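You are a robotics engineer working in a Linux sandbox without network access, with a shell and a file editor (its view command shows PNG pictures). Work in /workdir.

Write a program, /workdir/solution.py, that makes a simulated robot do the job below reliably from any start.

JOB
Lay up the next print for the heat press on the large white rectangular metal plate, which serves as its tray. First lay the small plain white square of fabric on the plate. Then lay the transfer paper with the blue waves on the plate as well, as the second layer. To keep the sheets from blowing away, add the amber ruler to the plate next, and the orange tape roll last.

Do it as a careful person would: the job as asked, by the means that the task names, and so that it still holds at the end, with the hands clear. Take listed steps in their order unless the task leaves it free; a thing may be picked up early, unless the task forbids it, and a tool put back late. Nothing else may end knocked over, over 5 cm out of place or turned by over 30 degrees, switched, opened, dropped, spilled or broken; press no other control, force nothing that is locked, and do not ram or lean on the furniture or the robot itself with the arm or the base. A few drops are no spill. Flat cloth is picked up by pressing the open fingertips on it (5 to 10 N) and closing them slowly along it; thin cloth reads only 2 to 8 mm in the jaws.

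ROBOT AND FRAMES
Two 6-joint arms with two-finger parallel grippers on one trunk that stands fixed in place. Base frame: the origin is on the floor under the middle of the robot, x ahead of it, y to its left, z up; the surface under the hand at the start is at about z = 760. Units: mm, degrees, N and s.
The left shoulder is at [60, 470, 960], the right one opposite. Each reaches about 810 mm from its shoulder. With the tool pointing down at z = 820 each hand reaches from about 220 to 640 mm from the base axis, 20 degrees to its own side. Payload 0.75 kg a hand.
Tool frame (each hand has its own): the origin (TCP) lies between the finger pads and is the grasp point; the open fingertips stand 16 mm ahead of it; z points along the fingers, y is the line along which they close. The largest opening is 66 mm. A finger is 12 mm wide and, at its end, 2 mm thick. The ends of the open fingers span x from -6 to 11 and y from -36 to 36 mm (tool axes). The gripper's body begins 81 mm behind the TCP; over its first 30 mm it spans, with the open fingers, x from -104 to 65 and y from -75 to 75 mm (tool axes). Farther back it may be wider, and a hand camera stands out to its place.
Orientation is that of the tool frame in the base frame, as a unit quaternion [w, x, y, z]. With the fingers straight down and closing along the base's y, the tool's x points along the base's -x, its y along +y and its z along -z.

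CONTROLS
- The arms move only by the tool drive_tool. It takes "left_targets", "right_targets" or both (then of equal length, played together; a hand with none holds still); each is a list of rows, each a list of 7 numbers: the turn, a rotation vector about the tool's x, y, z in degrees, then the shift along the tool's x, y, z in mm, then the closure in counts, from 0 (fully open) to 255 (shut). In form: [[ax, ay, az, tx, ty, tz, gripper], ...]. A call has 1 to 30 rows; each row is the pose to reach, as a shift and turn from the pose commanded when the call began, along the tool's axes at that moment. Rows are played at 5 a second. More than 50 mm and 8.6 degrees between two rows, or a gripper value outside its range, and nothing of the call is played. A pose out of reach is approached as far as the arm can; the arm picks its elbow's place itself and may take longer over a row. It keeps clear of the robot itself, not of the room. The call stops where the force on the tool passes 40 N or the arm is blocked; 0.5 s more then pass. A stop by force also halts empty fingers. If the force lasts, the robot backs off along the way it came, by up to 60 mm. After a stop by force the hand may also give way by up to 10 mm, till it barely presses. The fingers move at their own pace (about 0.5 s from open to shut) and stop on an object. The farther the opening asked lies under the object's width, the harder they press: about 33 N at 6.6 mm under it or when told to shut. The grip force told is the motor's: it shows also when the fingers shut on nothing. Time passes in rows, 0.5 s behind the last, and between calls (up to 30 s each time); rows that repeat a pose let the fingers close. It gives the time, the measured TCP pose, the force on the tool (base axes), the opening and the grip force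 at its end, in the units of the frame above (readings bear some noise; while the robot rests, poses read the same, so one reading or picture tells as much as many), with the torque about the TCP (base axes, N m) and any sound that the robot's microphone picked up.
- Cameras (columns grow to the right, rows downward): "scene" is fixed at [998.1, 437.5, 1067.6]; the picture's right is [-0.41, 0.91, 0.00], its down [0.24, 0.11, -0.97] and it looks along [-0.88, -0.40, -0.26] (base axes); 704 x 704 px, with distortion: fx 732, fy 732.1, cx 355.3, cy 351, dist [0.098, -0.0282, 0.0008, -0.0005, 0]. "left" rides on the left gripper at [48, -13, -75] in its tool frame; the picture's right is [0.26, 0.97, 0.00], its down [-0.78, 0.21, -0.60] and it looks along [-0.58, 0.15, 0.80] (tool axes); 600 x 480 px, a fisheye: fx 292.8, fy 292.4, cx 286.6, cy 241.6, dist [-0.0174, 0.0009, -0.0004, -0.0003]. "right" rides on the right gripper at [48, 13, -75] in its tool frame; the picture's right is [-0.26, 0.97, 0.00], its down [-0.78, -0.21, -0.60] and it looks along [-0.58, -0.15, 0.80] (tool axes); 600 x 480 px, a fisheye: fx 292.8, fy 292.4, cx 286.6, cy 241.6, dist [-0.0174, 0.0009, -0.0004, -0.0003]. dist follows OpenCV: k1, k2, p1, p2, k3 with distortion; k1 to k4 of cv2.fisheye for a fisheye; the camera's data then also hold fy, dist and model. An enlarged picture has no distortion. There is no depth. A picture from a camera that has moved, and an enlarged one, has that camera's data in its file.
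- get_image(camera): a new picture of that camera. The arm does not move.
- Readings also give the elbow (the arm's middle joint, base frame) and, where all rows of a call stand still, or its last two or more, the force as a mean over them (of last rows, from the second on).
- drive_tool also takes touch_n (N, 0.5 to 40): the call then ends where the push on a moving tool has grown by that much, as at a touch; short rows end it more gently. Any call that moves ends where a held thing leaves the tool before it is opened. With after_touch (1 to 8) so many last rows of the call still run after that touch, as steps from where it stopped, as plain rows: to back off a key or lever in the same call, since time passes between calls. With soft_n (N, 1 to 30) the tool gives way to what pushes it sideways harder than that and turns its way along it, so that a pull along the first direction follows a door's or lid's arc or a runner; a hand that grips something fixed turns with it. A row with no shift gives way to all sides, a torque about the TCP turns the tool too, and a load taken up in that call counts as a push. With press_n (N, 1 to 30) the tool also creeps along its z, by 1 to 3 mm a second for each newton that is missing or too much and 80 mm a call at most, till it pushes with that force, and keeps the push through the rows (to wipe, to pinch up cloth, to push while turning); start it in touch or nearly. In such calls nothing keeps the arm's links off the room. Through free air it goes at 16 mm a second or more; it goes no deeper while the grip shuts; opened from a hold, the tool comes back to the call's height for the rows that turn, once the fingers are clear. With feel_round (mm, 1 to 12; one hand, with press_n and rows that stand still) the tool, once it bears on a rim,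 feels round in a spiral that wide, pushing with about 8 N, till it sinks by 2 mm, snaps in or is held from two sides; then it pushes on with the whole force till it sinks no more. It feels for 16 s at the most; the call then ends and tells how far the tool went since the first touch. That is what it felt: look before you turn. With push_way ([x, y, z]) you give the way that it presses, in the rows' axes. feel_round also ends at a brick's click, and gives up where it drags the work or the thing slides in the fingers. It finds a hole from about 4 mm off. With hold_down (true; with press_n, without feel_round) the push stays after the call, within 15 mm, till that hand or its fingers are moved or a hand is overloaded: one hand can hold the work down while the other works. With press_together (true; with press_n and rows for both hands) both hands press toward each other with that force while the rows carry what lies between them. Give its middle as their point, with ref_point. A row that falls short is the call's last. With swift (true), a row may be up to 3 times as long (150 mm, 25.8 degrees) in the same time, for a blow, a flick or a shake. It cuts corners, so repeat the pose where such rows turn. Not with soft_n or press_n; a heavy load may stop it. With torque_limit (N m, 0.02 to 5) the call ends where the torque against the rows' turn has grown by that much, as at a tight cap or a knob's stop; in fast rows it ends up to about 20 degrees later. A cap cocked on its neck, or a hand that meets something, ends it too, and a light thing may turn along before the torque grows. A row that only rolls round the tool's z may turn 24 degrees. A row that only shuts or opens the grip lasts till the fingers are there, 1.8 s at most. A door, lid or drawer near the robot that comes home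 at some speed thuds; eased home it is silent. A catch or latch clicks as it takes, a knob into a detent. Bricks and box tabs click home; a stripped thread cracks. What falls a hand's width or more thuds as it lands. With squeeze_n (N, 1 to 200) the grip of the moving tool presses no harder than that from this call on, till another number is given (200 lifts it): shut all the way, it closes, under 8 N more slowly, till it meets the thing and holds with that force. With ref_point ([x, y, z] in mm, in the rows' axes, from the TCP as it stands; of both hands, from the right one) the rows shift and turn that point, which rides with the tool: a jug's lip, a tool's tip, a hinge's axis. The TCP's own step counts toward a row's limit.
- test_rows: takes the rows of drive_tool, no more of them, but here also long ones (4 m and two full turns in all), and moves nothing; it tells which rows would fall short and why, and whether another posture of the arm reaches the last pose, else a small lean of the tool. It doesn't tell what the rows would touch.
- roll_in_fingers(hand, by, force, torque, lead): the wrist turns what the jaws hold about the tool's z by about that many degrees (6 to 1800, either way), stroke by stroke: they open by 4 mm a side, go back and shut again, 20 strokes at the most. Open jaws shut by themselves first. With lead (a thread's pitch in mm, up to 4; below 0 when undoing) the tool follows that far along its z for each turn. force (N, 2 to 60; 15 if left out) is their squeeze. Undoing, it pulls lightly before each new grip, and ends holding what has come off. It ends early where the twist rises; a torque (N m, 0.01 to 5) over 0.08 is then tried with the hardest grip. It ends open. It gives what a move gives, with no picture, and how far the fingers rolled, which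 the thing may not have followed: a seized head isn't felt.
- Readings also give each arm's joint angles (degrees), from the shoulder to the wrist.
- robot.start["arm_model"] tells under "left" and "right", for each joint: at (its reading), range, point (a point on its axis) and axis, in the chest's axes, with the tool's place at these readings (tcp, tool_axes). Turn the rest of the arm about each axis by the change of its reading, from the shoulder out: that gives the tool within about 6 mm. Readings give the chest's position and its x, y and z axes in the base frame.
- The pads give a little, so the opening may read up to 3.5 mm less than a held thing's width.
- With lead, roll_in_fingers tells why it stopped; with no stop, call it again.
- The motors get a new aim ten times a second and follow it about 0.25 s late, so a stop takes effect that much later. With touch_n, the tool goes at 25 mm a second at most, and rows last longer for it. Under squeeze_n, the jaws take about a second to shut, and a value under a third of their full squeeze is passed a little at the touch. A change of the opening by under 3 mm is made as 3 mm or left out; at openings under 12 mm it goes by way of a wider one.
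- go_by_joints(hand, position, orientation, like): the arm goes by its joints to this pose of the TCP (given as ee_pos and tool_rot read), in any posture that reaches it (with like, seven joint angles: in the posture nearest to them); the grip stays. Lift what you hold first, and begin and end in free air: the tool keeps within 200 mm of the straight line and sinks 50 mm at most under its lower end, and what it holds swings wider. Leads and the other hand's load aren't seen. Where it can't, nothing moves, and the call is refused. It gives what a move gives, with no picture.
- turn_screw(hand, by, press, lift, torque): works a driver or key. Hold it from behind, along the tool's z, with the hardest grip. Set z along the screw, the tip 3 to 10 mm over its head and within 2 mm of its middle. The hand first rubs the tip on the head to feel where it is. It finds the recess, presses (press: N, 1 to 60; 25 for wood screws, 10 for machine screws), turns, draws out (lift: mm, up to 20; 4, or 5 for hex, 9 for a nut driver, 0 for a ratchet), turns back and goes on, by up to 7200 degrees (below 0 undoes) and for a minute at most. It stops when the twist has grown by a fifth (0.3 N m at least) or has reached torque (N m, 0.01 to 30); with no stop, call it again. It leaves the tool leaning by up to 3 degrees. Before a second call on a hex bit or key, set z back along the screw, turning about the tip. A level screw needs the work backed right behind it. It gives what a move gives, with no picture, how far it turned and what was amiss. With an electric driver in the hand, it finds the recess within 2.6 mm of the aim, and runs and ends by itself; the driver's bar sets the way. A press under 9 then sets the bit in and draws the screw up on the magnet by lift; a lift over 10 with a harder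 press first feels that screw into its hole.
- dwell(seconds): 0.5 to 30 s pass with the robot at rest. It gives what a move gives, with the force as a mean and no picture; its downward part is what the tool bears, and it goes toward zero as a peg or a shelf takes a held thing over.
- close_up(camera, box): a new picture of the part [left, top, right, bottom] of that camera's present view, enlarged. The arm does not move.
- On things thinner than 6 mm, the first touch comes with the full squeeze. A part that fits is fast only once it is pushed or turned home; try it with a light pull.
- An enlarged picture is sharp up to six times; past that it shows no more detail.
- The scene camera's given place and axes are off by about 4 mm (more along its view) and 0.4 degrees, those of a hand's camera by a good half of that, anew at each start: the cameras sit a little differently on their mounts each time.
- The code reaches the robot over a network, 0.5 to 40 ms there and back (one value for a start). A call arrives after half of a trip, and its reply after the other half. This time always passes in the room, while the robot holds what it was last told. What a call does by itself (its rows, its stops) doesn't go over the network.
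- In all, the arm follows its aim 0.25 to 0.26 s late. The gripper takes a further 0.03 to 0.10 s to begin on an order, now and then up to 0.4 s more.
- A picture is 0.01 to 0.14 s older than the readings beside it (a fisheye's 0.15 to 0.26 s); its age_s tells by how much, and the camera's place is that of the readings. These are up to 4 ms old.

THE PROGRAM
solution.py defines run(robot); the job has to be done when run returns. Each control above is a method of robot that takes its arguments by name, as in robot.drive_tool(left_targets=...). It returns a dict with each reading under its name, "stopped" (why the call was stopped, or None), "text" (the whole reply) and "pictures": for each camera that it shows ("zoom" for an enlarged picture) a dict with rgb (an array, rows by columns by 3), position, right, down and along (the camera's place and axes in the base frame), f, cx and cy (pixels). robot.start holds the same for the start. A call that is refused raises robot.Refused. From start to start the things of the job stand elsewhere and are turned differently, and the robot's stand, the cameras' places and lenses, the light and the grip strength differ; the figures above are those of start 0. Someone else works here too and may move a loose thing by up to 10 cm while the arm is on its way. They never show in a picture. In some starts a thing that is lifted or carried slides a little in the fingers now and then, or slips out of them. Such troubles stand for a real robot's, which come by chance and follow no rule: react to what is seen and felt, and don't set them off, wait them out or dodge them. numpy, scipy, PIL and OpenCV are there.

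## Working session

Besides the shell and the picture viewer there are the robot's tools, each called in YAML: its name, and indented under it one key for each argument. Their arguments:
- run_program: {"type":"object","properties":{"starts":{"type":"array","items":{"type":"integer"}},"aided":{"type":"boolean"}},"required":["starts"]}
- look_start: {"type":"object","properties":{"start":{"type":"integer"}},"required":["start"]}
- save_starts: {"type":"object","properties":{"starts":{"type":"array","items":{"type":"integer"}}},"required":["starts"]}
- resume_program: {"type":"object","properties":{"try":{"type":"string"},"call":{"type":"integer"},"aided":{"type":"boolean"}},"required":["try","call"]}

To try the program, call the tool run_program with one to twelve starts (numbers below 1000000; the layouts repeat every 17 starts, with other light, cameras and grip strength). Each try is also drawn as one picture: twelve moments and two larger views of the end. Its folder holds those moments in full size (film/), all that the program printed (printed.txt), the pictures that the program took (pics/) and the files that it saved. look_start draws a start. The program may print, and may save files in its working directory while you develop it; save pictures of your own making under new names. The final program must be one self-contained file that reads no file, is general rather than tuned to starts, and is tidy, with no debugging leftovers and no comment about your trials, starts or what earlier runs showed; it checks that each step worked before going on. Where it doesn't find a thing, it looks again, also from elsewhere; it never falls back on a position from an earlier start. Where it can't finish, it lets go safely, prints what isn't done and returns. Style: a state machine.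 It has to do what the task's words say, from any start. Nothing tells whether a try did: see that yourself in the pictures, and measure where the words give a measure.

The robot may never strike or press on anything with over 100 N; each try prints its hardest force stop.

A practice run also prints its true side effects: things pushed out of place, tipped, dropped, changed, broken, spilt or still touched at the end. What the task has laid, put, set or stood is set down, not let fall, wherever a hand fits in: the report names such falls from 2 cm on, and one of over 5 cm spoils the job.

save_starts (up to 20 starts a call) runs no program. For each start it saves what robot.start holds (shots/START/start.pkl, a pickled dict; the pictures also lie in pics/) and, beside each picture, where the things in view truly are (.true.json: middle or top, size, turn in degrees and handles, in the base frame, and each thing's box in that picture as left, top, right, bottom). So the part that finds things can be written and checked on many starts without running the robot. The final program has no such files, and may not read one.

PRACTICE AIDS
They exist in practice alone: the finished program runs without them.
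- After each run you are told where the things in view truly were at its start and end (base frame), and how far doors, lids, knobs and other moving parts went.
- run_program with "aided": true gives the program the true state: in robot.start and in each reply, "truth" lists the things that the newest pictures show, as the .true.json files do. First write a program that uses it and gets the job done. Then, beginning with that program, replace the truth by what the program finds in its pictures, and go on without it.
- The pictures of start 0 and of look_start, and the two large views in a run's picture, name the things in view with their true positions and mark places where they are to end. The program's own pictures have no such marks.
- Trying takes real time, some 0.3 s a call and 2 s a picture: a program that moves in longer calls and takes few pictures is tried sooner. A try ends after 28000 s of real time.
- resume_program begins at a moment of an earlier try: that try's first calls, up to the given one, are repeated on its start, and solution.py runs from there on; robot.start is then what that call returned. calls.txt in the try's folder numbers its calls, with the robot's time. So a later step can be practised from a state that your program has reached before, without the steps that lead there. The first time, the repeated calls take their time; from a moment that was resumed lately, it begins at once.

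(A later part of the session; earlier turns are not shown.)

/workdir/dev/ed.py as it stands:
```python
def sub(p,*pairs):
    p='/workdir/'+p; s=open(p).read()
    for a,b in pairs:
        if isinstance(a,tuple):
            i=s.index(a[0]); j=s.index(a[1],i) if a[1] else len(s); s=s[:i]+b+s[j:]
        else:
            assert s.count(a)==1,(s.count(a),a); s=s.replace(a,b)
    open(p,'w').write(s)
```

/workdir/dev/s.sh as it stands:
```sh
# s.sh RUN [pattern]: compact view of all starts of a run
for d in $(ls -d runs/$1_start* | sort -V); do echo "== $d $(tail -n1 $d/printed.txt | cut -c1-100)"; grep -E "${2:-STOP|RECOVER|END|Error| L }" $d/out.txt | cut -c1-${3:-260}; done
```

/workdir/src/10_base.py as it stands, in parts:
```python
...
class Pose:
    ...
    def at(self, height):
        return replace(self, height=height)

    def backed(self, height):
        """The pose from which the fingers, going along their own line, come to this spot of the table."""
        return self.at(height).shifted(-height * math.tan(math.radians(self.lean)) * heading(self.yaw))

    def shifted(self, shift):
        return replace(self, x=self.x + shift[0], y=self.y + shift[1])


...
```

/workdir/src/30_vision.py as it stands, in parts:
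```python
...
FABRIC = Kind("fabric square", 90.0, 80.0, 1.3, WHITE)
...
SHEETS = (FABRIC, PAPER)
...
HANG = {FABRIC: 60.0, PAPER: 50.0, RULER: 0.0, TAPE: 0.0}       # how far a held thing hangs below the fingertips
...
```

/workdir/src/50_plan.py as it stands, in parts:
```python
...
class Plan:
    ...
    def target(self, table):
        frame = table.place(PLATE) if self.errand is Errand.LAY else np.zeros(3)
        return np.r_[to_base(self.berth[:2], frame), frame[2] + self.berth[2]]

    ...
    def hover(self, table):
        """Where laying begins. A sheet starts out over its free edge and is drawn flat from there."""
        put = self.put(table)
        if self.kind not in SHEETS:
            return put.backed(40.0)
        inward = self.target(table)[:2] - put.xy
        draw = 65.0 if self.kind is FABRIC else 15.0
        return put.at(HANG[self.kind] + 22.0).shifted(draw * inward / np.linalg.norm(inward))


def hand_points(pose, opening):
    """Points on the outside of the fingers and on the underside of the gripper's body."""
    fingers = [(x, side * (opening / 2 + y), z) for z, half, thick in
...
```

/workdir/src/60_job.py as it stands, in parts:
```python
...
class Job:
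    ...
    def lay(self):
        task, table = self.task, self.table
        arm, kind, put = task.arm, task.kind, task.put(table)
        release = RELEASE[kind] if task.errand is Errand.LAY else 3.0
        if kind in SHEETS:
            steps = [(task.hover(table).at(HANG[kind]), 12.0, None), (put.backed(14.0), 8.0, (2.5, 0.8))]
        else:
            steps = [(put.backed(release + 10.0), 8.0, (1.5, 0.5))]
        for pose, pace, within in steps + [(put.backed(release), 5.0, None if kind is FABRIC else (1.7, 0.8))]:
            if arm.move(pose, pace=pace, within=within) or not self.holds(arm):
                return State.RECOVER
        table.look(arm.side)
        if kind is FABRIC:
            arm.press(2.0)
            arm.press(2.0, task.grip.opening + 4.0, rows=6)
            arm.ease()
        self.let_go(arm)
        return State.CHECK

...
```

run_program:
  starts: [316,408,425,432,451,400,417,426,436,449,450,440]
  aided: true

```text
start 316: the program ran to its end; ended at 223 s after 111 calls; force stops 0; side effects: none; picture: runs/030_start316/film.png
truly, at the start (base frame, mm): blank fabric patch middle [490.0, -90.0, 761.0], its own corners [[447.0, -48.0, 761.0], [453.0, -138.0, 761.0], [533.0, -132.0, 761.0], [527.0, -42.0, 761.0]], 100% lying open; blank photo plate middle [447.0, 50.0, 761.0], turned -90.0 degrees; wave transfer middle [370.0, -90.0, 760.0], its own corners [[325.0, -36.0, 760.0], [316.0, -136.0, 760.0], [415.0, -144.0, 760.0], [424.0, -45.0, 760.0]], 100% lying open; amber ruler middle [468.0, 295.0, 761.0], turned -19.0 degrees; heat tape roll middle [437.0, 181.0, 766.0], turned -81.0 degrees; lint roller middle [620.0, 110.0, 786.0], turned -86.0 degrees; sticky roll middle [623.0, 56.0, 786.0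], turned to 0.0 degrees (shut 0.0, open 360.0); flower transfer middle [620.0, 470.0, 760.0], its own corners [[565.0, 514.0, 760.0], [576.0, 415.0, 760.0], [675.0, 425.0, 760.0], [665.0, 525.0, 760.0]], 100% lying open
truly, at the end (base frame, mm): blank fabric patch middle [449.0, 50.0, 762.0], its own corners [[491.0, 93.0, 762.0], [401.0, 86.0, 762.0], [408.0, 7.0, 762.0], [497.0, 13.0, 762.0]], 100% lying open; blank photo plate middle [447.0, 50.0, 761.0], turned -90.0 degrees; wave transfer middle [443.0, 48.0, 764.0], its own corners [[403.0, -5.0, 761.0], [492.0, 1.0, 761.0], [489.0, 100.0, 763.0], [390.0, 92.0, 762.0]], 100% lying open; amber ruler middle [445.0, 71.0, 765.0], turned 0.0 degrees; heat tape roll middle [446.0, 35.0, 775.0], turned -124.0 degrees; flower transfer middle [620.0, 470.0, 760.0], its own corners [[565.0, 514.0, 760.0], [576.0, 415.0, 760.0], [675.0, 425.0, 760.0], [665.0, 525.0, 760.0]], 100% lying open
truly, parts that move: sticky roll turns from 0 (shut) to 360 (open) degrees: 0 at the start, 0 to 0 on the way, 0 at the end
The print is laid up.

start 408: the program ran to its end; ended at 230 s after 114 calls; force stops 0; side effects: none; picture: runs/030_start408/film.png
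truly, at the start (base frame, mm): blank fabric patch middle [440.0, -140.0, 761.0], its own corners [[397.0, -98.0, 761.0], [403.0, -188.0, 761.0], [483.0, -182.0, 761.0], [477.0, -92.0, 761.0]], 100% lying open; blank photo plate middle [339.0, 118.0, 761.0], turned 104.0 degrees; wave transfer middle [320.0, -140.0, 760.0], its own corners [[275.0, -86.0, 760.0], [266.0, -186.0, 760.0], [365.0, -194.0, 760.0], [374.0, -95.0, 760.0]], 100% lying open; amber ruler middle [454.0, 289.0, 761.0], turned 92.0 degrees; heat tape roll middle [335.0, 309.0, 766.0], turned -4.0 degrees; flower transfer middle [570.0, 420.0, 760.0], its own corners [[515.0, 464.0, 760.0], [526.0, 365.0, 760.0], [625.0, 375.0, 760.0], [615.0, 475.0, 760.0]], 100% lying open; lint roller middle [523.0, 204.0, 786.0], turned -86.0 degrees; sticky roll middle [526.0, 150.0, 786.0], turned to 0.0 degrees (shut 0.0, open 360.0)
truly, at the end (base frame, mm): blank fabric patch middle [334.0, 112.0, 762.0], its own corners [[278.0, 134.0, 762.0], [319.0, 54.0, 766.0], [390.0, 90.0, 763.0], [350.0, 170.0, 762.0]], 100% lying open; blank photo plate middle [339.0, 118.0, 761.0], turned 104.0 degrees; wave transfer middle [333.0, 117.0, 764.0], its own corners [[363.0, 180.0, 763.0], [269.0, 144.0, 763.0], [308.0, 55.0, 764.0], [393.0, 86.0, 761.0]], 100% lying open; amber ruler middle [334.0, 135.0, 765.0], turned -167.0 degrees; heat tape roll middle [343.0, 107.0, 775.0], turned -44.0 degrees; flower transfer middle [570.0, 420.0, 760.0], its own corners [[515.0, 464.0, 760.0], [526.0, 365.0, 760.0], [625.0, 375.0, 760.0], [615.0, 475.0, 760.0]], 100% lying open; lint roller middle [523.0, 204.0, 786.0], turned -86.0 degrees; sticky roll middle [526.0, 150.0, 786.0], turned to 0.0 degrees (shut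 0.0, open 360.0)
truly, parts that move: sticky roll turns from 0 (shut) to 360 (open) degrees: 0 at the start, 0 to 0 on the way, 0 at the end
The print is laid up.

start 425: the program ran to its end; ended at 248 s after 127 calls; force stops 0; side effects: none; picture: runs/030_start425/film.png
truly, at the start (base frame, mm): blank fabric patch middle [440.0, -140.0, 761.0], its own corners [[397.0, -98.0, 761.0], [403.0, -188.0, 761.0], [483.0, -182.0, 761.0], [477.0, -92.0, 761.0]], 100% lying open; blank photo plate middle [339.0, 118.0, 761.0], turned 104.0 degrees; wave transfer middle [320.0, -140.0, 760.0], its own corners [[275.0, -86.0, 760.0], [266.0, -186.0, 760.0], [365.0, -194.0, 760.0], [374.0, -95.0, 760.0]], 100% lying open; amber ruler middle [454.0, 289.0, 761.0], turned 92.0 degrees; heat tape roll middle [335.0, 309.0, 766.0], turned -4.0 degrees; lint roller middle [523.0, 204.0, 786.0], turned -86.0 degrees; flower transfer middle [570.0, 420.0, 760.0], its own corners [[515.0, 464.0, 760.0], [526.0, 365.0, 760.0], [625.0, 375.0, 760.0], [615.0, 475.0, 760.0]], 100% lying open; sticky roll middle [526.0, 150.0, 786.0], turned to 0.0 degrees (shut 0.0, open 360.0)
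truly, at the end (base frame, mm): blank fabric patch middle [341.0, 102.0, 763.0], its own corners [[306.0, 86.0, 763.0], [312.0, 63.0, 765.0], [390.0, 79.0, 762.0], [340.0, 141.0, 762.0]], 74% lying open; blank photo plate middle [339.0, 118.0, 761.0], turned 104.0 degrees; wave transfer middle [336.0, 117.0, 764.0], its own corners [[315.0, 53.0, 761.0], [398.0, 90.0, 761.0], [362.0, 181.0, 761.0], [271.0, 141.0, 761.0]], 100% lying open; amber ruler middle [331.0, 140.0, 764.0], turned -157.0 degrees; heat tape roll middle [338.0, 108.0, 775.0], turned -44.0 degrees; flower transfer middle [570.0, 420.0, 760.0], its own corners [[515.0, 464.0, 760.0], [526.0, 365.0, 760.0], [625.0, 375.0, 760.0], [615.0, 475.0, 760.0]], 100% lying open; lint roller middle [523.0, 204.0, 786.0], turned -86.0 degrees; sticky roll middle [526.0, 150.0, 786.0], turned to 0.0 degrees (shut 0.0, open 360.0)
truly, parts that move: sticky roll turns from 0 (shut) to 360 (open) degrees: 0 at the start, 0 to 0 on the way, 0 at the end
The print is laid up.

start 432: the program ran to its end; ended at 222 s after 114 calls; force stops 0; side effects: none; picture: runs/030_start432/film.png
truly, at the start (base frame, mm): blank fabric patch middle [440.0, -40.0, 761.0], its own corners [[397.0, 2.0, 761.0], [403.0, -88.0, 761.0], [483.0, -82.0, 761.0], [477.0, 8.0, 761.0]], 100% lying open; blank photo plate middle [385.0, 150.0, 761.0], turned 74.0 degrees; wave transfer middle [320.0, -40.0, 760.0], its own corners [[275.0, 14.0, 760.0], [266.0, -86.0, 760.0], [365.0, -94.0, 760.0], [374.0, 5.0, 760.0]], 100% lying open; amber ruler middle [437.0, 456.0, 761.0], turned -33.0 degrees; heat tape roll middle [254.0, 387.0, 766.0], turned -177.0 degrees; lint roller middle [523.0,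 225.0, 786.0], turned -86.0 degrees; sticky roll middle [526.0, 171.0, 786.0], turned to 0.0 degrees (shut 0.0, open 360.0); flower transfer middle [570.0, 520.0, 760.0], its own corners [[515.0, 564.0, 760.0], [526.0, 465.0, 760.0], [625.0, 475.0, 760.0], [615.0, 575.0, 760.0]], 100% lying open
truly, at the end (base frame, mm): blank fabric patch middle [386.0, 145.0, 762.0], its own corners [[333.0, 119.0, 762.0], [419.0, 95.0, 762.0], [440.0, 173.0, 762.0], [353.0, 196.0, 762.0]], 100% lying open; blank photo plate middle [385.0, 150.0, 761.0], turned 74.0 degrees; wave transfer middle [384.0, 153.0, 764.0], its own corners [[328.0, 118.0, 763.0], [417.0, 93.0, 762.0], [445.0, 189.0, 763.0], [348.0, 213.0, 763.0]], 100% lying open; amber ruler middle [390.0, 172.0, 764.0], turned -15.0 degrees; heat tape roll middle [381.0, 136.0, 775.0], turned 91.0 degrees; flower transfer middle [570.0, 520.0, 760.0], its own corners [[515.0, 564.0, 760.0], [526.0, 465.0, 760.0], [625.0, 475.0, 760.0], [615.0, 575.0, 760.0]], 100% lying open; lint roller middle [523.0, 225.0, 786.0], turned -86.0 degrees; sticky roll middle [526.0, 171.0, 786.0], turned to 0.0 degrees (shut 0.0, open 360.0)
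truly, parts that move: sticky roll turns from 0 (shut) to 360 (open) degrees: 0 at the start, 0 to 0 on the way, 0 at the end
The print is laid up.

start 451: the program ran to its end; ended at 230 s after 118 calls; force stops 0; side effects: none; picture: runs/030_start451/film.png
truly, at the start (base frame, mm): blank fabric patch middle [440.0, -90.0, 761.0], its own corners [[397.0, -48.0, 761.0], [403.0, -138.0, 761.0], [483.0, -132.0, 761.0], [477.0, -42.0, 761.0]], 100% lying open; blank photo plate middle [439.0, 51.0, 761.0], turned 81.0 degrees; wave transfer middle [320.0, -90.0, 760.0], its own corners [[275.0, -36.0, 760.0], [266.0, -136.0, 760.0], [365.0, -144.0, 760.0], [374.0, -45.0, 760.0]], 100% lying open; amber ruler middle [425.0, 323.0, 761.0], turned 21.0 degrees; heat tape roll middle [249.0, 213.0, 766.0], turned 136.0 degrees; flower transfer middle [570.0, 470.0, 760.0], its own corners [[515.0, 514.0, 760.0], [526.0, 415.0, 760.0], [625.0, 425.0, 760.0], [615.0, 525.0, 760.0]], 100% lying open; lint roller middle [586.0, 110.0, 786.0], turned -86.0 degrees; sticky roll middle [589.0, 56.0, 786.0], turned to 0.0 degrees (shut 0.0, open 360.0)
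truly, at the end (base frame, mm): blank fabric patch middle [447.0, 62.0, 762.0], its own corners [[415.0, 113.0, 762.0], [401.0, 24.0, 762.0], [480.0, 12.0, 763.0], [494.0, 100.0, 762.0]], 100% lying open; blank photo plate middle [439.0, 51.0, 761.0], turned 81.0 degrees; wave transfer middle [437.0, 55.0, 764.0], its own corners [[386.0, 11.0, 761.0], [476.0, 0.0, 761.0], [493.0, 98.0, 763.0], [393.0, 110.0, 761.0]], 100% lying open; amber ruler middle [440.0, 76.0, 765.0], turned -9.0 degrees; heat tape roll middle [436.0, 38.0, 774.0], turned 48.0 degrees; flower transfer middle [570.0, 470.0, 760.0], its own corners [[515.0, 514.0, 760.0], [526.0, 415.0, 760.0], [625.0, 425.0, 760.0], [615.0, 525.0, 760.0]], 100% lying open
truly, parts that move: sticky roll turns from 0 (shut) to 360 (open) degrees: 0 at the start, 0 to 0 on the way, 0 at the end
The print is laid up.

start 400: the program ran to its end; ended at 213 s after 108 calls; force stops 0; side effects: none; picture: runs/030_start400/film.png
truly, at the start (base frame, mm): blank fabric patch middle [440.0, -90.0, 761.0], its own corners [[397.0, -48.0, 761.0], [403.0, -138.0, 761.0], [483.0, -132.0, 761.0], [477.0, -42.0, 761.0]], 100% lying open; blank photo plate middle [439.0, 51.0, 761.0], turned 81.0 degrees; wave transfer middle [320.0, -90.0, 760.0], its own corners [[275.0, -36.0, 760.0], [266.0, -135.0, 760.0], [365.0, -144.0, 760.0], [374.0, -45.0, 760.0]], 100% lying open; amber ruler middle [425.0, 323.0, 761.0], turned 21.0 degrees; heat tape roll middle [249.0, 213.0, 766.0], turned 136.0 degrees; sticky roll middle [589.0, 56.0, 786.0], turned to 0.0 degrees (shut 0.0, open 360.0); lint roller middle [586.0, 110.0, 786.0], turned -86.0 degrees; flower transfer middle [570.0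, 470.0, 760.0], its own corners [[515.0, 514.0, 760.0], [526.0, 415.0, 760.0], [625.0, 426.0, 760.0], [614.0, 525.0, 760.0]], 100% lying open
truly, at the end (base frame, mm): blank fabric patch middle [445.0, 55.0, 762.0], its own corners [[414.0, 107.0, 762.0], [399.0, 19.0, 765.0], [477.0, 4.0, 762.0], [493.0, 92.0, 762.0]], 100% lying open; blank photo plate middle [439.0, 51.0, 761.0], turned 81.0 degrees; wave transfer middle [438.0, 53.0, 764.0], its own corners [[388.0, 8.0, 763.0], [481.0, 0.0, 761.0], [492.0, 99.0, 763.0], [392.0, 106.0, 763.0]], 100% lying open; amber ruler middle [442.0, 71.0, 764.0], turned -9.0 degrees; heat tape roll middle [439.0, 39.0, 775.0], turned 46.0 degrees; flower transfer middle [570.0, 470.0, 760.0], its own corners [[515.0, 514.0, 760.0], [526.0, 415.0, 760.0], [625.0, 426.0, 760.0], [614.0, 525.0, 760.0]], 100% lying open
truly, parts that move: sticky roll turns from 0 (shut) to 360 (open) degrees: 0 at the start, 0 to 0 on the way, 0 at the end
The print is laid up.

start 417: the program ran to its end; ended at 218 s after 115 calls; force stops 0; side effects: none; picture: runs/030_start417/film.png
truly, at the start (base frame, mm): blank fabric patch middle [440.0, -90.0, 761.0], its own corners [[397.0, -48.0, 761.0], [403.0, -138.0, 761.0], [483.0, -132.0, 761.0], [477.0, -42.0, 761.0]], 100% lying open; blank photo plate middle [439.0, 51.0, 761.0], turned 81.0 degrees; wave transfer middle [320.0, -90.0, 760.0], its own corners [[275.0, -36.0, 760.0], [266.0, -136.0, 760.0], [365.0, -144.0, 760.0], [374.0, -45.0, 760.0]], 100% lying open; amber ruler middle [425.0, 323.0, 761.0], turned 21.0 degrees; heat tape roll middle [249.0, 213.0, 766.0], turned 136.0 degrees; lint roller middle [586.0, 110.0, 786.0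], turned -86.0 degrees; sticky roll middle [589.0, 56.0, 786.0], turned to 0.0 degrees (shut 0.0, open 360.0); flower transfer middle [570.0, 470.0, 760.0], its own corners [[515.0, 514.0, 760.0], [526.0, 415.0, 760.0], [625.0, 425.0, 760.0], [615.0, 525.0, 760.0]], 100% lying open
truly, at the end (base frame, mm): blank fabric patch middle [446.0, 53.0, 762.0], its own corners [[412.0, 103.0, 762.0], [401.0, 14.0, 762.0], [480.0, 4.0, 762.0], [492.0, 92.0, 762.0]], 100% lying open; blank photo plate middle [439.0, 51.0, 761.0], turned 81.0 degrees; wave transfer middle [435.0, 53.0, 764.0], its own corners [[388.0, 5.0, 761.0], [476.0, -1.0, 761.0], [489.0, 98.0, 763.0], [389.0, 104.0, 761.0]], 97% lying open; amber ruler middle [441.0, 74.0, 765.0], turned -9.0 degrees; heat tape roll middle [437.0, 37.0, 775.0], turned 46.0 degrees; flower transfer middle [570.0, 470.0, 760.0], its own corners [[515.0, 514.0, 760.0], [526.0, 415.0, 760.0], [625.0, 425.0, 760.0], [615.0, 525.0, 760.0]], 100% lying open
truly, parts that move: sticky roll turns from 0 (shut) to 360 (open) degrees: 0 at the start, 0 to 0 on the way, 0 at the end
The print is laid up.

start 426: the program ran to its end; ended at 287 s after 148 calls; force stops 0; side effects: none; picture: runs/030_start426/film.png
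truly, at the start (base frame, mm): blank fabric patch middle [490.0, -40.0, 761.0], its own corners [[447.0, 2.0, 761.0], [453.0, -88.0, 761.0], [533.0, -82.0, 761.0], [527.0, 8.0, 761.0]], 100% lying open; blank photo plate middle [401.0, 129.0, 761.0], turned 114.0 degrees; wave transfer middle [370.0, -40.0, 760.0], its own corners [[325.0, 14.0, 760.0], [316.0, -86.0, 760.0], [415.0, -94.0, 760.0], [424.0, 5.0, 760.0]], 100% lying open; amber ruler middle [435.0, 509.0, 761.0], turned -166.0 degrees; heat tape roll middle [356.0, 376.0, 766.0], turned -86.0 degrees; lint roller middle [573.0, 322.0, 786.0], turned -86.0 degrees; sticky roll middle [576.0, 268.0, 786.0], turned to 0.0 degrees (shut 0.0, open 360.0); flower transfer middle [620.0, 520.0, 760.0], its own corners [[565.0, 564.0, 760.0], [576.0, 465.0, 760.0], [675.0, 475.0, 760.0], [665.0, 575.0, 760.0]], 100% lying open
truly, at the end (base frame, mm): blank fabric patch middle [403.0, 127.0, 762.0], its own corners [[421.0, 185.0, 762.0], [344.0, 139.0, 762.0], [384.0, 71.0, 762.0], [462.0, 116.0, 762.0]], 100% lying open; blank photo plate middle [401.0, 129.0, 761.0], turned 114.0 degrees; wave transfer middle [397.0, 127.0, 764.0], its own corners [[390.0, 60.0, 761.0], [463.0, 113.0, 762.0], [409.0, 196.0, 762.0], [328.0, 137.0, 762.0]], 100% lying open; amber ruler middle [391.0, 149.0, 765.0], turned -157.0 degrees; heat tape roll middle [404.0, 115.0, 774.0], turned -124.0 degrees; lint roller middle [573.0, 322.0, 786.0], turned -86.0 degrees; flower transfer middle [620.0, 520.0, 760.0], its own corners [[565.0, 564.0, 760.0], [576.0, 465.0, 760.0], [675.0, 475.0, 760.0], [665.0, 575.0, 760.0]], 100% lying open; sticky roll middle [576.0, 268.0, 786.0], turned to 0.0 degrees (shut 0.0, open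 360.0)
truly, parts that move: sticky roll turns from 0 (shut) to 360 (open) degrees: 0 at the start, 0 to 0 on the way, 0 at the end
The print is laid up.

start 436: the program ran to its end; ended at 237 s after 114 calls; force stops 0; side effects: none; picture: runs/030_start436/film.png
truly, at the start (base frame, mm): blank fabric patch middle [440.0, -140.0, 761.0], its own corners [[397.0, -98.0, 761.0], [403.0, -188.0, 761.0], [483.0, -182.0, 761.0], [477.0, -92.0, 761.0]], 100% lying open; blank photo plate middle [426.0, 43.0, 761.0], turned 89.0 degrees; wave transfer middle [320.0, -140.0, 760.0], its own corners [[275.0, -86.0, 760.0], [266.0, -186.0, 760.0], [365.0, -194.0, 760.0], [374.0, -95.0, 760.0]], 100% lying open; amber ruler middle [442.0, 324.0, 761.0], turned -143.0 degrees; heat tape roll middle [287.0, 267.0, 766.0], turned -113.0 degrees; lint roller middle [523.0, 153.0, 786.0], turned -86.0 degrees; sticky roll middle [526.0, 99.0, 786.0], turned to 0.0 degrees (shut 0.0, open 360.0); flower transfer middle [570.0, 420.0, 760.0], its own corners [[515.0, 464.0, 760.0], [526.0, 365.0, 760.0], [625.0, 375.0, 760.0], [615.0, 475.0, 760.0]], 100% lying open
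truly, at the end (base frame, mm): blank fabric patch middle [423.0, 53.0, 762.0], its own corners [[468.0, 93.0, 762.0], [378.0, 94.0, 763.0], [378.0, 14.0, 762.0], [468.0, 14.0, 762.0]], 100% lying open; blank photo plate middle [426.0, 43.0, 761.0], turned 89.0 degrees; wave transfer middle [426.0, 44.0, 765.0], its own corners [[475.0, 76.0, 770.0], [383.0, 94.0, 763.0], [377.0, -4.0, 761.0], [477.0, 1.0, 761.0]], 88% lying open; amber ruler middle [425.0, 17.0, 766.0], turned -176.0 degrees; heat tape roll middle [428.0, 55.0, 776.0], turned -148.0 degrees; flower transfer middle [570.0, 420.0, 760.0], its own corners [[515.0, 464.0, 760.0], [526.0, 365.0, 760.0], [625.0, 375.0, 760.0], [615.0, 475.0, 760.0]], 100% lying open; lint roller middle [523.0, 153.0, 786.0], turned -86.0 degrees
truly, parts that move: sticky roll turns from 0 (shut) to 360 (open) degrees: 0 at the start, 0 to 0 on the way, 0 at the end
The print is laid up.

start 449: the program ran to its end; ended at 213 s after 110 calls; force stops 0; side effects: none; picture: runs/030_start449/film.png
truly, at the start (base frame, mm): blank fabric patch middle [440.0, -40.0, 761.0], its own corners [[397.0, 2.0, 761.0], [403.0, -88.0, 761.0], [483.0, -82.0, 761.0], [477.0, 8.0, 761.0]], 100% lying open; blank photo plate middle [385.0, 150.0, 761.0], turned 74.0 degrees; wave transfer middle [320.0, -40.0, 760.0], its own corners [[275.0, 14.0, 760.0], [266.0, -86.0, 760.0], [365.0, -94.0, 760.0], [374.0, 5.0, 760.0]], 100% lying open; amber ruler middle [437.0, 456.0, 761.0], turned -33.0 degrees; heat tape roll middle [254.0, 387.0, 766.0], turned -177.0 degrees; lint roller middle [523.0, 225.0, 786.0], turned -86.0 degrees; sticky roll middle [526.0, 171.0, 786.0], turned to 0.0 degrees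 (shut 0.0, open 360.0); flower transfer middle [570.0, 520.0, 760.0], its own corners [[515.0, 564.0, 760.0], [526.0, 465.0, 760.0], [625.0, 475.0, 760.0], [615.0, 575.0, 760.0]], 100% lying open
truly, at the end (base frame, mm): blank fabric patch middle [388.0, 148.0, 762.0], its own corners [[336.0, 118.0, 764.0], [406.0, 144.0, 762.0], [443.0, 172.0, 762.0], [356.0, 195.0, 762.0]], 95% lying open; blank photo plate middle [385.0, 150.0, 761.0], turned 74.0 degrees; wave transfer middle [384.0, 150.0, 764.0], its own corners [[330.0, 108.0, 761.0], [421.0, 94.0, 761.0], [441.0, 190.0, 763.0], [342.0, 206.0, 762.0]], 100% lying open; amber ruler middle [391.0, 174.0, 765.0], turned -17.0 degrees; heat tape roll middle [381.0, 136.0, 776.0], turned 92.0 degrees; flower transfer middle [570.0, 520.0, 760.0], its own corners [[515.0, 564.0, 760.0], [526.0, 465.0, 760.0], [625.0, 475.0, 760.0], [615.0, 575.0, 760.0]], 100% lying open; lint roller middle [523.0, 225.0, 786.0], turned -86.0 degrees; sticky roll middle [526.0, 171.0, 786.0], turned to 0.0 degrees (shut 0.0, open 360.0)
truly, parts that move: sticky roll turns from 0 (shut) to 360 (open) degrees: 0 at the start, 0 to 0 on the way, 0 at the end
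The print is laid up.

start 450: the program ran to its end; ended at 221 s after 112 calls; force stops 0; side effects: none; picture: runs/030_start450/film.png
truly, at the start (base frame, mm): blank fabric patch middle [440.0, -90.0, 761.0], its own corners [[397.0, -48.0, 761.0], [403.0, -138.0, 761.0], [483.0, -132.0, 761.0], [477.0, -42.0, 761.0]], 100% lying open; blank photo plate middle [431.0, 50.0, 761.0], turned -90.0 degrees; wave transfer middle [320.0, -90.0, 760.0], its own corners [[275.0, -36.0, 760.0], [266.0, -136.0, 760.0], [365.0, -144.0, 760.0], [374.0, -45.0, 760.0]], 100% lying open; amber ruler middle [501.0, 220.0, 761.0], turned -90.0 degrees; heat tape roll middle [362.0, 201.0, 766.0], turned 175.0 degrees; lint roller middle [604.0, 110.0, 786.0], turned -86.0 degrees; sticky roll middle [607.0, 56.0, 786.0], turned to 0.0 degrees (shut 0.0, open 360.0); flower transfer middle [570.0, 470.0, 760.0], its own corners [[515.0, 514.0, 760.0], [526.0, 415.0, 760.0], [625.0, 425.0, 760.0], [615.0, 525.0, 760.0]], 100% lying open
truly, at the end (base frame, mm): blank fabric patch middle [426.0, 65.0, 762.0], its own corners [[469.0, 107.0, 762.0], [380.0, 102.0, 762.0], [384.0, 24.0, 762.0], [473.0, 27.0, 762.0]], 100% lying open; blank photo plate middle [431.0, 50.0, 761.0], turned -90.0 degrees; wave transfer middle [427.0, 55.0, 765.0], its own corners [[390.0, 1.0, 761.0], [477.0, 10.0, 761.0], [472.0, 108.0, 763.0], [372.0, 98.0, 762.0]], 100% lying open; amber ruler middle [428.0, 76.0, 766.0], turned -1.0 degrees; heat tape roll middle [431.0, 38.0, 776.0], turned 140.0 degrees; flower transfer middle [570.0, 470.0, 760.0], its own corners [[515.0, 514.0, 760.0], [526.0, 415.0, 760.0], [625.0, 425.0, 760.0], [615.0, 525.0, 760.0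]], 100% lying open
truly, parts that move: sticky roll turns from 0 (shut) to 360 (open) degrees: 0 at the start, 0 to 0 on the way, 0 at the end
The print is laid up.

start 440: the program ran to its end; ended at 214 s after 111 calls; force stops 0; side effects: none; picture: runs/030_start440/film.png
truly, at the start (base frame, mm): blank fabric patch middle [440.0, -140.0, 761.0], its own corners [[397.0, -98.0, 761.0], [403.0, -188.0, 761.0], [483.0, -182.0, 761.0], [477.0, -92.0, 761.0]], 100% lying open; blank photo plate middle [320.0, 19.0, 761.0], turned 163.0 degrees; wave transfer middle [320.0, -140.0, 760.0], its own corners [[275.0, -86.0, 760.0], [266.0, -185.0, 760.0], [365.0, -194.0, 760.0], [374.0, -95.0, 760.0]], 100% lying open; amber ruler middle [447.0, 232.0, 761.0], turned -178.0 degrees; heat tape roll middle [250.0, 270.0, 766.0], turned -6.0 degrees; lint roller middle [523.0, 112.0, 786.0], turned -86.0 degrees; sticky roll middle [526.0, 58.0, 786.0], turned to 0.0 degrees (shut 0.0, open 360.0); flower transfer middle [570.0, 420.0, 760.0], its own corners [[515.0, 464.0, 760.0], [526.0, 365.0, 760.0], [625.0, 376.0, 760.0], [614.0, 475.0, 760.0]], 100% lying open
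truly, at the end (base frame, mm): blank fabric patch middle [318.0, 27.0, 762.0], its own corners [[265.0, 0.0, 762.0], [351.0, -24.0, 762.0], [372.0, 54.0, 762.0], [285.0, 76.0, 763.0]], 100% lying open; blank photo plate middle [320.0, 19.0, 761.0], turned 162.0 degrees; wave transfer middle [321.0, 19.0, 764.0], its own corners [[292.0, 81.0, 761.0], [258.0, -2.0, 761.0], [347.0, -46.0, 763.0], [385.0, 47.0, 763.0]], 100% lying open; amber ruler middle [339.0, 15.0, 765.0], turned 73.0 degrees; heat tape roll middle [306.0, 24.0, 774.0], turned 20.0 degrees; flower transfer middle [570.0, 420.0, 760.0], its own corners [[515.0, 464.0, 760.0], [526.0, 365.0, 760.0], [625.0, 376.0, 760.0], [614.0, 475.0, 760.0]], 100% lying open; lint roller middle [523.0, 112.0, 786.0], turned -86.0 degrees
truly, parts that move: sticky roll turns from 0 (shut) to 360 (open) degrees: 0 at the start, 0 to 0 on the way, 0 at the end
The print is laid up.
```

```bash
cd /workdir && sh dev/s.sh 030 'STOP|RECOVER|RECALIB|Error|GATE|gate|APPROACH -> PLAN' 150
```

```text
== runs/030_start316 The print is laid up.
 99       gate l tap held chi 10 q 0.98 s 0.50 h41 GRASP
== runs/030_start400 The print is laid up.
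  0       GATE s tap fresh chi 49 q 0.82 s 0.82  
== runs/030_start408 The print is laid up.
 68       GATE l tap fresh chi 18 q 0.90 s 0.58 h93 APPROACH
113       GATE l rul track chi 17 q 0.99 s 0.74 h172 CHECK
== runs/030_start417 The print is laid up.
  0       GATE s tap fresh chi 44 q 0.84 s 0.84  
== runs/030_start425 The print is laid up.
 68       gate l tap fresh chi 16 q 0.92 s 0.60 h96 APPROACH
 70       gate l tap fresh chi 16 q 0.72 s 0.47 h40 APPROACH
 72       GATE l tap fresh chi 17 q 0.81 s 0.32 h12 APPROACH
 72 APPROACH -> PLAN 
== runs/030_start426 The print is laid up.
  0       GATE s tap fresh chi 20 q 0.90 s 0.90  
 76    STOP stopped in row 6 (left hand): the held thing left the tool; the commanded pose is now the measured one
 76 CARRY -> RECOVER 
 77 RECOVER -> CHECK 
118       gate l tap held chi 15 q 0.94 s 0.50 h42 GRASP
119    STOP stopped in row 10 (left hand): the held thing left the tool; the commanded pose is now the measured one
119 CARRY -> RECOVER 
120 RECOVER -> CHECK 
== runs/030_start432 The print is laid up.
 89 APPROACH -> PLAN 
== runs/030_start436 The print is laid up.
  0       GATE s tap fresh chi 17 q 0.84 s 0.84  
103       gate l tap held chi 11 q 0.98 s 0.51 h42 GRASP
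== runs/030_start440 The print is laid up.
 25       GATE r pla track chi 25 q 0.93 s 0.35 h86 CARRY
== runs/030_start449 The print is laid up.
  0       GATE s tap fresh chi 25 q 0.81 s 0.81  
== runs/030_start450 The print is laid up.
  0       gate r tap fresh chi 12 q 0.95 s 0.60 h194 
  0       GATE l tap track chi 21 q 1.00 s 0.64 h190 
 24       gate r pla track chi 10 q 1.00 s 0.28 h83 CARRY
== runs/030_start451 The print is laid up.
```

```bash
cd /workdir && cat dev/fh.py; sed -n '/SURVEY -> PLAN/,/CHECK -> PLAN/p' runs/030_start425/out.txt | head -40 | cut -c1-220; echo; sed -n '/SURVEY -> PLAN/,/CHECK -> PLAN/p' runs/030_start408/out.txt | head -40 | cut -c1-220 | grep -E " H | T |PLAN ->"
```

```text
# the fabric in the target's frame (x: from its middle towards the pinch) at the low pose and after release; hand drift
import sys,pickle,glob,re,numpy as np
exec(open('src/10_base.py').read()); exec(open('src/30_vision.py').read())
for d in sorted(sum((glob.glob(f'runs/{a}_start*') for a in sys.argv[1:]),[])):
    st,rec=pickle.load(open(d+'/log.pkl','rb')); L=open(d+'/out.txt').read().split('\n')
    calls=[int(l[:3]) for l in L if ' H fab' in l]
    if len(calls)<3: continue
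    calls=calls[-3:]+[int(l[:3]) for l in L if ' T ' in l and int(l[:3])>calls[-1]][:1]
    R={int(r[0][1:]):r for r in rec}; pl_=[l for l in L if 'APPROACH LAY fab' in l][-1]
    g=eval(re.search(r'grip (\[.*?\])',pl_).group(1)); be=eval(re.search(r'berth (\[.*?\])',pl_).group(1))
    p={t['name']:t for t in R[calls[2]][4]}['blank photo plate']; pl=np.r_[p['centre'][:2],p['yaw']+90]
    r=R[calls[2]]; w=to_own(np.array(r[2][r[1]+'_ee_pos']),pl); fr=np.r_[pl[:2],pl[2]+90*round(bearing(w)/90)]
    o=d[-4:]+' '+pl_[pl_.find('square')+7:][:1]+' '+re.search(r'lean \S+',pl_).group(0)[5:].ljust(6)+re.search(r'st \S+',pl_).group(0)
    for c in calls[1:]:
        f={t['name']:t for t in R[c][4]}['blank fabric patch']; q=np.array(f['own_corners'])
        o+=' | %3d,%3d y%3d o%.2f'%(*to_own(q.mean(0),fr),wrap(bearing(q[1]-q[0]+q[2]-q[3])-pl[2],90),f['lies_open'])
    P=[np.array([float(x) for x in re.search(r'\((\S+) (\S+) h(\S+)',l).groups()]) for l in L if l[:3].strip().isdigit() and calls[2]<=int(l[:3])<calls[3] and ('look' in l or 'press' in l or 'fingers' in l) and '(' in l]
    o+=' | drift '+' '.join('%d,%d h%d'%(*spin(x[:2]-P[0][:2],-fr[2]),x[2]) for x in P[1:])
    print(o)
  5 SURVEY -> PLAN 
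  5 PLAN -> APPROACH LAY fabric square right grip [0.0, 18.0] y180 o28 lean 15/40 berth [0.0, 0.0, 270.0] tw 59/50 st 486/565 cost 13.5
  6    move l (330.0 480.0 h220.0 y-15.0 l5.0 r0.00) err 0.7 -1.7 h-2.2 y-0.4 r-0.54 w65.9
  7    move r (456.7 -138.3 h95.0 y94.0 l15.0 r0.00) err -1.6 -0.1 h-1.9 y-0.0 r0.34 w28.2
  8    look r wav[-3, 0] fab[-3, 0] oth[-3, 0] rul[-2, 1] | unk [] (455.7 -137.8 h93.0 y-266.2 l15.1 r0.52)
  9    move r (455.7 -149.5 h40.0 y93.9 l15.0 r0.00) err -1.0 1.1 h0.3 y-0.0 r0.12 w28.2
 10    look r wav[-3, 0] fab[-3, 0] rul[-2, 1] | unk [] (455.3 -148.5 h40.8 y-266.1 l15.1 r0.13)
 11    move r (454.8 -142.0 h11.3 y93.8 l15.0 r0.00) err -0.1 0.8 h-0.2 y0.3 r0.24 w28.2
 12    look r wav[-3, 0] fab[-3, 0] rul[-2, 1] | unk [] (454.7 -141.2 h11.0 y-265.8 l15.0 r0.26)
 12 APPROACH -> GRASP 
 13    move r (454.7 -140.2 h4.0 y93.8 l15.0 r0.00) err 1.9 1.2 h-0.1 y0.2 r-0.32 w28.2
 14    press [8.0] {} (457.9 -137.2 h-0.6 y-266.1 l15.8 r-0.74) w 28.2 ff 0.8 F [-3.6, -3.7, 13.4]
 15    press [8.0] {'rows': 2, 'roll': 0.74} (457.7 -137.2 h-0.5 y-266.0 l15.7 r-0.50) w 28.2 ff 0.2 F [-11.1, -8.7, 12.7]
 16    press [8.0] {'rows': 2, 'roll': 0.5} (458.3 -137.0 h-0.7 y-266.3 l15.9 r0.18) w 27.8 ff 0.2 F [-13.5, -10.8, 13.6]
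 17    press [8.0] {'rows': 2, 'roll': -0.18} (458.4 -136.9 h-0.6 y-266.3 l15.8 r0.26) w 27.8 ff 0.0 F [-9.6, -7.8, 11.7]
 18    press [8.0] {'rows': 2, 'roll': -0.26} (458.5 -136.7 h-0.6 y-266.3 l15.8 r0.26) w 27.8 ff 0.1 F [-8.2, -6.8, 13.7]
 19    press [8.0, 0.0] {} (460.2 -135.0 h-0.6 y-266.6 l16.1 r-0.36) w 1.9 ff 25.7 F [-4.4, -4.2, 11.2]
 20    touch [0.0] {} (460.8 -134.9 h-0.0 y-266.5 l16.0 r-0.54) w 1.9 ff 26.2 F [-2.4, -3.2, -1.0]
 21    move r (460.8 -134.9 h82.0 y-266.5 l16.0 r-0.54) err 1.0 0.2 h1.3 y0.5 r-0.19 w1.9
 22    look r wav[-3, 0] | unk [] (461.7 -134.9 h83.2 y-266.0 l16.3 r-0.74)
 22       H fab at 465 -134 y-86 onplate -61 276 y-10 open 0.24 top 94 cz [35, 34, 78, 76] | held err [-19, -2] y0 grip [0.0, 18.0] 180
 22 GRASP -> CARRY 
 23    move r (340.6 106.5 h82.0 y464.3 l40.0 r0.00) err 5.3 1.7 h4.1 y-0.4 r-0.94 w1.9
 24    move r (290.6 106.5 h82.0 y464.3 l40.0 r0.00) err 1.5 0.7 h2.8 y-0.1 r-0.60 w1.9
 25    look r pla[-2, 1] oth[-3, 0] rul[-1, 2] tap[-3, 1] | unk [] (292.8 108.6 h86.1 y-255.6 l40.4 r-0.62)
 25       H fab at 285 100 y-44 onplate 57 4 y32 open 0.25 top 102 cz [39, 25, 65, 76] | held err [-7, 4] y-31 grip [0.0, 18.0] 180
 25 CARRY -> LAY 
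 26    move r (291.0 106.9 h60.0 y464.4 l40.0 r0.00) err 1.0 1.6 h3.0 y-0.1 r-0.69 w1.9
 27    move r (356.9 111.7 h14.0 y464.4 l40.0 r0.00) err -0.3 1.5 h-1.2 y-0.3 r-0.07 w1.9
 28    move r (355.2 118.2 h6.0 y464.4 l40.0 r0.00) err -0.9 -0.9 h-1.6 y0.1 r0.20 w1.9
 29    look r pla[-3, 1] | unk [] (354.7 117.0 h4.4 y-255.5 l39.8 r0.24)
 29       H fab at 330 97 y-49 onplate 14 18 y27 open 0.54 top 21 cz [8, 6, 11, 5] | held err [10, 15] y-27 grip [0.0, 18.0] 180
 30    press [2.0] {} (355.4 119.7 h3.3 y-255.6 l40.4 r0.07) w 1.9 ff 25.7 F [-11.1, -15.5, 8.4]
 31    press [2.0, 32.0] {'rows': 6} (356.4 122.2 h2.5 y-255.5 l40.6 r-0.13) w 31.7 ff 0.1 F [-13.3, -18.1, 10.3]
 33    move r (366.3 85.1 h45.0 y-255.6 l41.0 r-0.45) err 0.1 -1.1 h-1.8 y0.1 r-0.06 w32.3
 33 LAY -> CHECK 
 34    move r (366.4 84.0 h95.0 y-255.4 l40.7 r-0.51) err 0.9 0.4 h1.1 y0.3 r-0.32 w32.3
 35    move r (330.0 -400.0 h220.0 y15.0 l5.0 r0.00) err -1.2 0.3 h-2.3 y0.1 r0.55 w32.3
 36    move l (345.6 112.0 h170.0 y-36.3 l0.0 r0.00) err -1.7 0.8 h-4.9 y-0.4 r0.43 w65.9
 37    look l wav[-2, 0] pla[-2, 1] oth[-3, 1] rul[-2, 1] tap[-2, 1] | unk ['fab'] (343.8 112.9 h165.6 y-36.6 l-0.6 r0.42)

  8 PLAN -> APPROACH LAY fabric square right grip [0.0, 18.0] y180 o28 lean 15/40 berth [0.0, 0.0, 270.0] tw 59/49 st 484/564 cost 13.3
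 23       H fab at 471 -133 y-86 onplate -67 275 y-10 open 0.25 top 95 cz [34, 35, 80, 77] | held err [-22, -3] y0 grip [0.0, 18.0] 180
 26       H fab at 283 102 y-39 onplate 58 2 y37 open 0.25 top 103 cz [41, 25, 65, 77] | held err [-7, 2] y-36 grip [0.0, 18.0] 180
 30       H fab at 332 97 y-44 onplate 12 19 y32 open 0.55 top 23 cz [5, 7, 11, 2] | held err [8, 16] y-31 grip [0.0, 18.0] 180
 38       T fab 3 2 y1 open 1.00 top 7 cz [2, 7, 2, 4] => sound 1 
```

```bash
cd /workdir && python dev/fh.py 019 020 021 022 024 030 2>&1 | cut -d'|' -f1-4 | sort -k3,3V | cut -c1-110
```

```text
t236 r 0/5   st 513/528 | -27,  0 y 44 o0.29 |   2, -4 y  7 o0.82 |   4, -9 y  2 o1.00 
t440 r 0/5   st 516/530 | -40,  1 y 13 o0.23 |   5,  1 y  3 o0.85 |   6, -5 y  2 o1.00 
t225 r 5/10  st 506/544 | -35, -5 y  0 o0.26 |   7, -4 y -3 o0.85 |   1, -7 y  1 o1.00 
t237 r 5/10  st 544/511 | -39, -4 y 29 o0.24 |   7, -2 y 12 o0.82 |   4, -2 y  4 o1.00 
t242 r 5/10  st 506/544 | -33, -5 y 17 o0.26 |   5, -4 y  4 o0.85 |   6, -7 y  0 o1.00 
t451 r 10/30 st 526/559 | -31,  7 y -7 o0.34 |   6,  3 y -9 o0.83 |   5,  7 y -1 o1.00 
t218 r 10/35 st 466/566 | -43,-13 y  3 o0.33 |   6,  2 y  1 o0.79 |  -3,  0 y -2 o1.00 
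t232 r 10/35 st 470/563 | -16, 39 y 29 o0.32 |   3, -8 y 21 o0.78 |   0,  2 y 11 o1.00 
t235 r 10/35 st 463/565 | -48,-12 y  3 o0.31 |   6, -1 y  6 o0.77 |  -2, -1 y -3 o1.00 
t247 r 10/35 st 531/550 | -52,  3 y 26 o0.30 |  -3,  4 y  1 o0.68 |   6,  4 y  0 o1.00 
t400 r 10/35 st 530/549 | -36, 12 y-13 o0.30 |   6,  4 y-12 o0.86 |   6,  5 y -1 o1.00 
t417 r 10/35 st 530/549 | -40, 11 y  0 o0.29 |  10,  6 y-19 o0.84 |   6,  4 y -1 o1.00 
t436 r 10/35 st 470/563 | -20, 44 y 16 o0.30 |  -1, -6 y 19 o0.70 |   0, -1 y  7 o1.00 
t234 l 15/30 st 569/371 | -51, 10 y  5 o0.46 |  11,  0 y -8 o0.76 |  13,  4 y-15 o1.00 
t261 r 15/30 st 550/549 | -42,  6 y -9 o0.30 |   8, -3 y  0 o0.86 |  -1,  0 y  6 o1.00 
t214 r 15/40 st 522/564 | -21, 42 y 11 o0.35 |   2, -5 y 13 o0.80 |   0,  0 y  7 o1.00 
t216 r 15/40 st 534/561 | -38,-20 y 11 o0.32 |   6,  0 y 11 o0.80 |   2,  0 y  6 o1.00 
t221 r 15/40 st 486/565 | -58, -5 y 32 o0.27 | -12,-19 y 24 o0.55 |   4,  0 y  0 o1.00 
t226 r 15/40 st 549/553 | -48, 10 y-16 o0.34 |   8,  4 y  1 o0.84 |  17,  6 y 11 o0.96 
t231 r 15/40 st 525/564 |  -3, 31 y 31 o0.37 |   9,-10 y 12 o0.84 |   1, -3 y  6 o1.00 
t233 r 15/40 st 532/560 | -47,-15 y  0 o0.35 |   5,  8 y -9 o0.75 |  -2,  0 y-12 o1.00 
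t238 r 15/40 st 487/566 | -51, 22 y-15 o0.43 |   3,  7 y -8 o0.76 |   0,  1 y -4 o1.00 
t316 r 15/40 st 523/563 | -21, 41 y 13 o0.32 |   1, -5 y 10 o0.78 |   0,  1 y  5 o1.00 
t408 r 15/40 st 484/564 | -58, -1 y 37 o0.25 | -11,-18 y 31 o0.55 |  -2, -1 y  0 o1.00 
t425 r 15/40 st 486/565 | -56, -4 y 31 o0.25 | -14,-18 y 27 o0.54 |  -9,-20 y 23 o0.72 
t450 r 15/40 st 495/563 | -25, 42 y-26 o0.34 |   6, -8 y -7 o0.58 |   4,-13 y  4 o1.00 
t189 r 15/45 st 530/567 | -32, 33 y 25 o0.35 |   3, -7 y 28 o0.81 |   0,  1 y 17 o1.00 
t206 r 15/45 st 529/567 | -14, 24 y 43 o0.37 |   9,-11 y 22 o0.76 |  -1, -2 y 15 o1.00 
t223 r 15/45 st 529/567 | -33, 33 y 23 o0.33 |   8, -5 y 24 o0.82 |   3, -1 y 17 o1.00 
t240 r 15/45 st 528/565 | -32, 35 y 24 o0.31 |   6, -9 y 34 o0.82 |  -5,  1 y 19 o1.00 
t200 l 20/20 st 561/402 | -44, -8 y-10 o0.31 |   4, -4 y -6 o0.86 |  -3,  1 y -1 o1.00 
t228 l 20/20 st 559/397 | -46, -1 y  1 o0.31 |  -3, -9 y  9 o0.80 |   0, -5 y 15 o0.98 
t234 l 20/20 st 553/395 | -49, -6 y 15 o0.26 | -10, -7 y 21 o0.57 | -14, -6 y 24 o0.90 
t245 l 20/30 st 562/373 | -55,  9 y  0 o0.33 |  -6,  6 y  1 o0.69 |   0,  5 y  2 o1.00 
t251 l 20/30 st 561/377 | -56, -5 y 37 o0.31 |  -5,-18 y 28 o0.62 |   0, -2 y  4 o1.00 
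t262 l 20/30 st 564/375 | -58,  4 y 17 o0.25 | -11,-20 y 38 o0.49 |  -9,  0 y 17 o0.96 
t251 l 20/40 st 561/356 | -37,  6 y -8 o0.38 |   4, -4 y -6 o0.84 |   1,  1 y  3 o1.00 
t262 l 20/40 st 564/354 | -43,  0 y-14 o0.35 |  -6,  0 y  2 o0.59 | -11,  0 y 17 o0.90 
t432 l 20/40 st 561/351 | -39,  8 y -7 o0.37 |   5, -4 y -4 o0.84 |   2,  1 y  1 o1.00 
t449 l 20/40 st 564/354 | -57,  8 y 29 o0.33 |  -5,  1 y  9 o0.54 | -11, -1 y 18 o0.92 
t222 r 20/45 st 553/565 |  -5, 33 y 32 o0.38 |  10, -8 y 20 o0.80 |   0,  0 y  5 o1.00 
t239 r 20/45 st 549/564 | -15, 36 y 23 o0.31 |  11,-11 y 25 o0.71 |   0,  4 y  7 o1.00 
t256 r 20/45 st 546/562 | -24, 38 y  7 o0.28 |   0, -4 y 14 o0.80 |   0, -1 y  7 o1.00 
t426 r 20/45 st 549/564 | -21, 42 y 10 o0.33 |   3, -3 y 10 o0.82 |   0,  4 y  6 o1.00 
t226 l 30/30 st 569/421 | -44,  1 y -1 o0.22 |  -6, -4 y 15 o0.65 |  -7, -6 y 18 o0.93 
t243 l 30/30 st 569/420 | -55, -1 y 16 o0.24 | -15,-11 y 24 o0.53 |   3,  0 y  6 o0.98 
t260 l 30/40 st 570/404 | -40,  3 y -7 o0.35 |   5, -8 y -5 o0.84 |  -3, -1 y  6 o1.00 
t277 l 30/40 st 569/404 | -38,  3 y -6 o0.31 |   9, -4 y  0 o0.87 |  -1, -1 y  5 o1.00 
t241 l 30/45 st 576/323 |   1,-48 y -4 o0.45 |   4,-10 y  8 o0.68 |   5, -4 y  7 o1.00 
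t258 l 30/45 st 578/325 |  -7,-49 y-22 o0.56 |   0,  7 y-22 o0.76 |   0,  4 y-18 o1.00 
t192 l 35/35 st 558/411 | -43,  9 y-27 o0.47 |   8,  1 y-20 o0.78 |   3,  0 y -4 o1.00 
t193 l 35/35 st 561/393 | -39,  1 y -5 o0.29 |  -7, -4 y  9 o0.70 |   1,  0 y  5 o1.00 
t195 l 35/35 st 568/507 | -44,  3 y  2 o0.26 |  -8, -2 y 18 o0.63 |   3,  0 y  2 o1.00 
t207 l 35/35 st 563/325 | -55,  0 y 16 o0.29 |   0,  0 y -3 o0.89 |  -4,  2 y -4 o1.00 
t224 l 35/35 st 564/326 | -51,  4 y 15 o0.29 |   2,  1 y -2 o0.91 |   0,  6 y-10 o1.00 
t227 l 35/35 st 559/392 | -47,  0 y 18 o0.31 | -10,-20 y 44 o0.55 |  -2,  3 y  1 o1.00 
t229 l 35/35 st 568/507 | -56, -3 y 14 o0.24 |   4, -8 y  5 o0.84 |  -1, -2 y  7 o1.00 
t230 l 35/35 st 567/492 | -46,  3 y  0 o0.27 |   5, -4 y -3 o0.88 |  -2,  1 y  0 o1.00 
t239 l 35/35 st 566/476 | -50, -1 y  9 o0.27 |  -9, -7 y 20 o0.57 |  -4, -5 y 20 o0.90 
t241 l 35/35 st 565/326 | -41,  3 y -4 o0.26 |   1, -7 y -2 o0.87 |   0, -1 y -2 o1.00 
t244 l 35/35 st 559/391 | -54, -1 y 15 o0.26 |   2, -3 y -2 o0.86 |  -3,  2 y  1 o1.00 
t256 l 35/45 st 565/475 | -51, -1 y 26 o0.32 | -14,-16 y 38 o0.52 |  -2,  0 y  7 o0.93 
t258 l 35/45 st 566/325 |  -5,-50 y  0 o0.28 |   6,-12 y 12 o0.65 |   6,-12 y 15 o0.94 
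t273 l 35/45 st 569/478 | -52,  9 y-20 o0.62 |  11,  3 y-18 o0.72 |   1,  0 y -1 o1.00 
```

```bash
cd /workdir && cat dev/stopn.py dev/stop1.py; cp -r src src_bak1; python - <<'E'
import sys
sys.path.insert(0,'dev')
from ed import sub
sub('src/50_plan.py',
 ("""        put = self.put(table)
        if self.kind not in SHEETS:
            return put.backed(40.0)
        inward = self.target(table)[:2] - put.xy
        draw = 65.0 if self.kind is FABRIC else 15.0
        return put.at(HANG[self.kind] + 22.0).shifted(draw * inward / np.linalg.norm(inward))
""","""        if self.kind not in SHEETS:
            return self.put(table).backed(40.0)
        return self.short_of_put(table, 100.0 if self.kind is FABRIC else 15.0).at(HANG[self.kind] + 22.0)

    def short_of_put(self, table, way):
        put = self.put(table)
        inward = self.target(table)[:2] - put.xy
        return put.shifted(way * inward / np.linalg.norm(inward))
"""))
sub('src/60_job.py',
 ("""            steps = [(task.hover(table).at(HANG[kind]), 12.0, None), (put.backed(14.0), 8.0, (2.5, 0.8))]
""","""            steps = [(task.hover(table).at(HANG[kind]), 12.0, None), (put.backed(14.0), 8.0, (2.5, 0.8))]
            if kind is FABRIC:
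                steps.insert(1, (task.short_of_put(table, 40.0).backed(22.0), 8.0, None))
"""))
E
sh dev/build.sh dev/wrap.py dev/stopn.py dev/stop1.py; python -c "print(1)"
```

```text
STOP=1

_pl=Job.plan
def _plan(j): return State.DONE if j.sound>=STOP else _pl(j)
Job.plan=_plan
1
```

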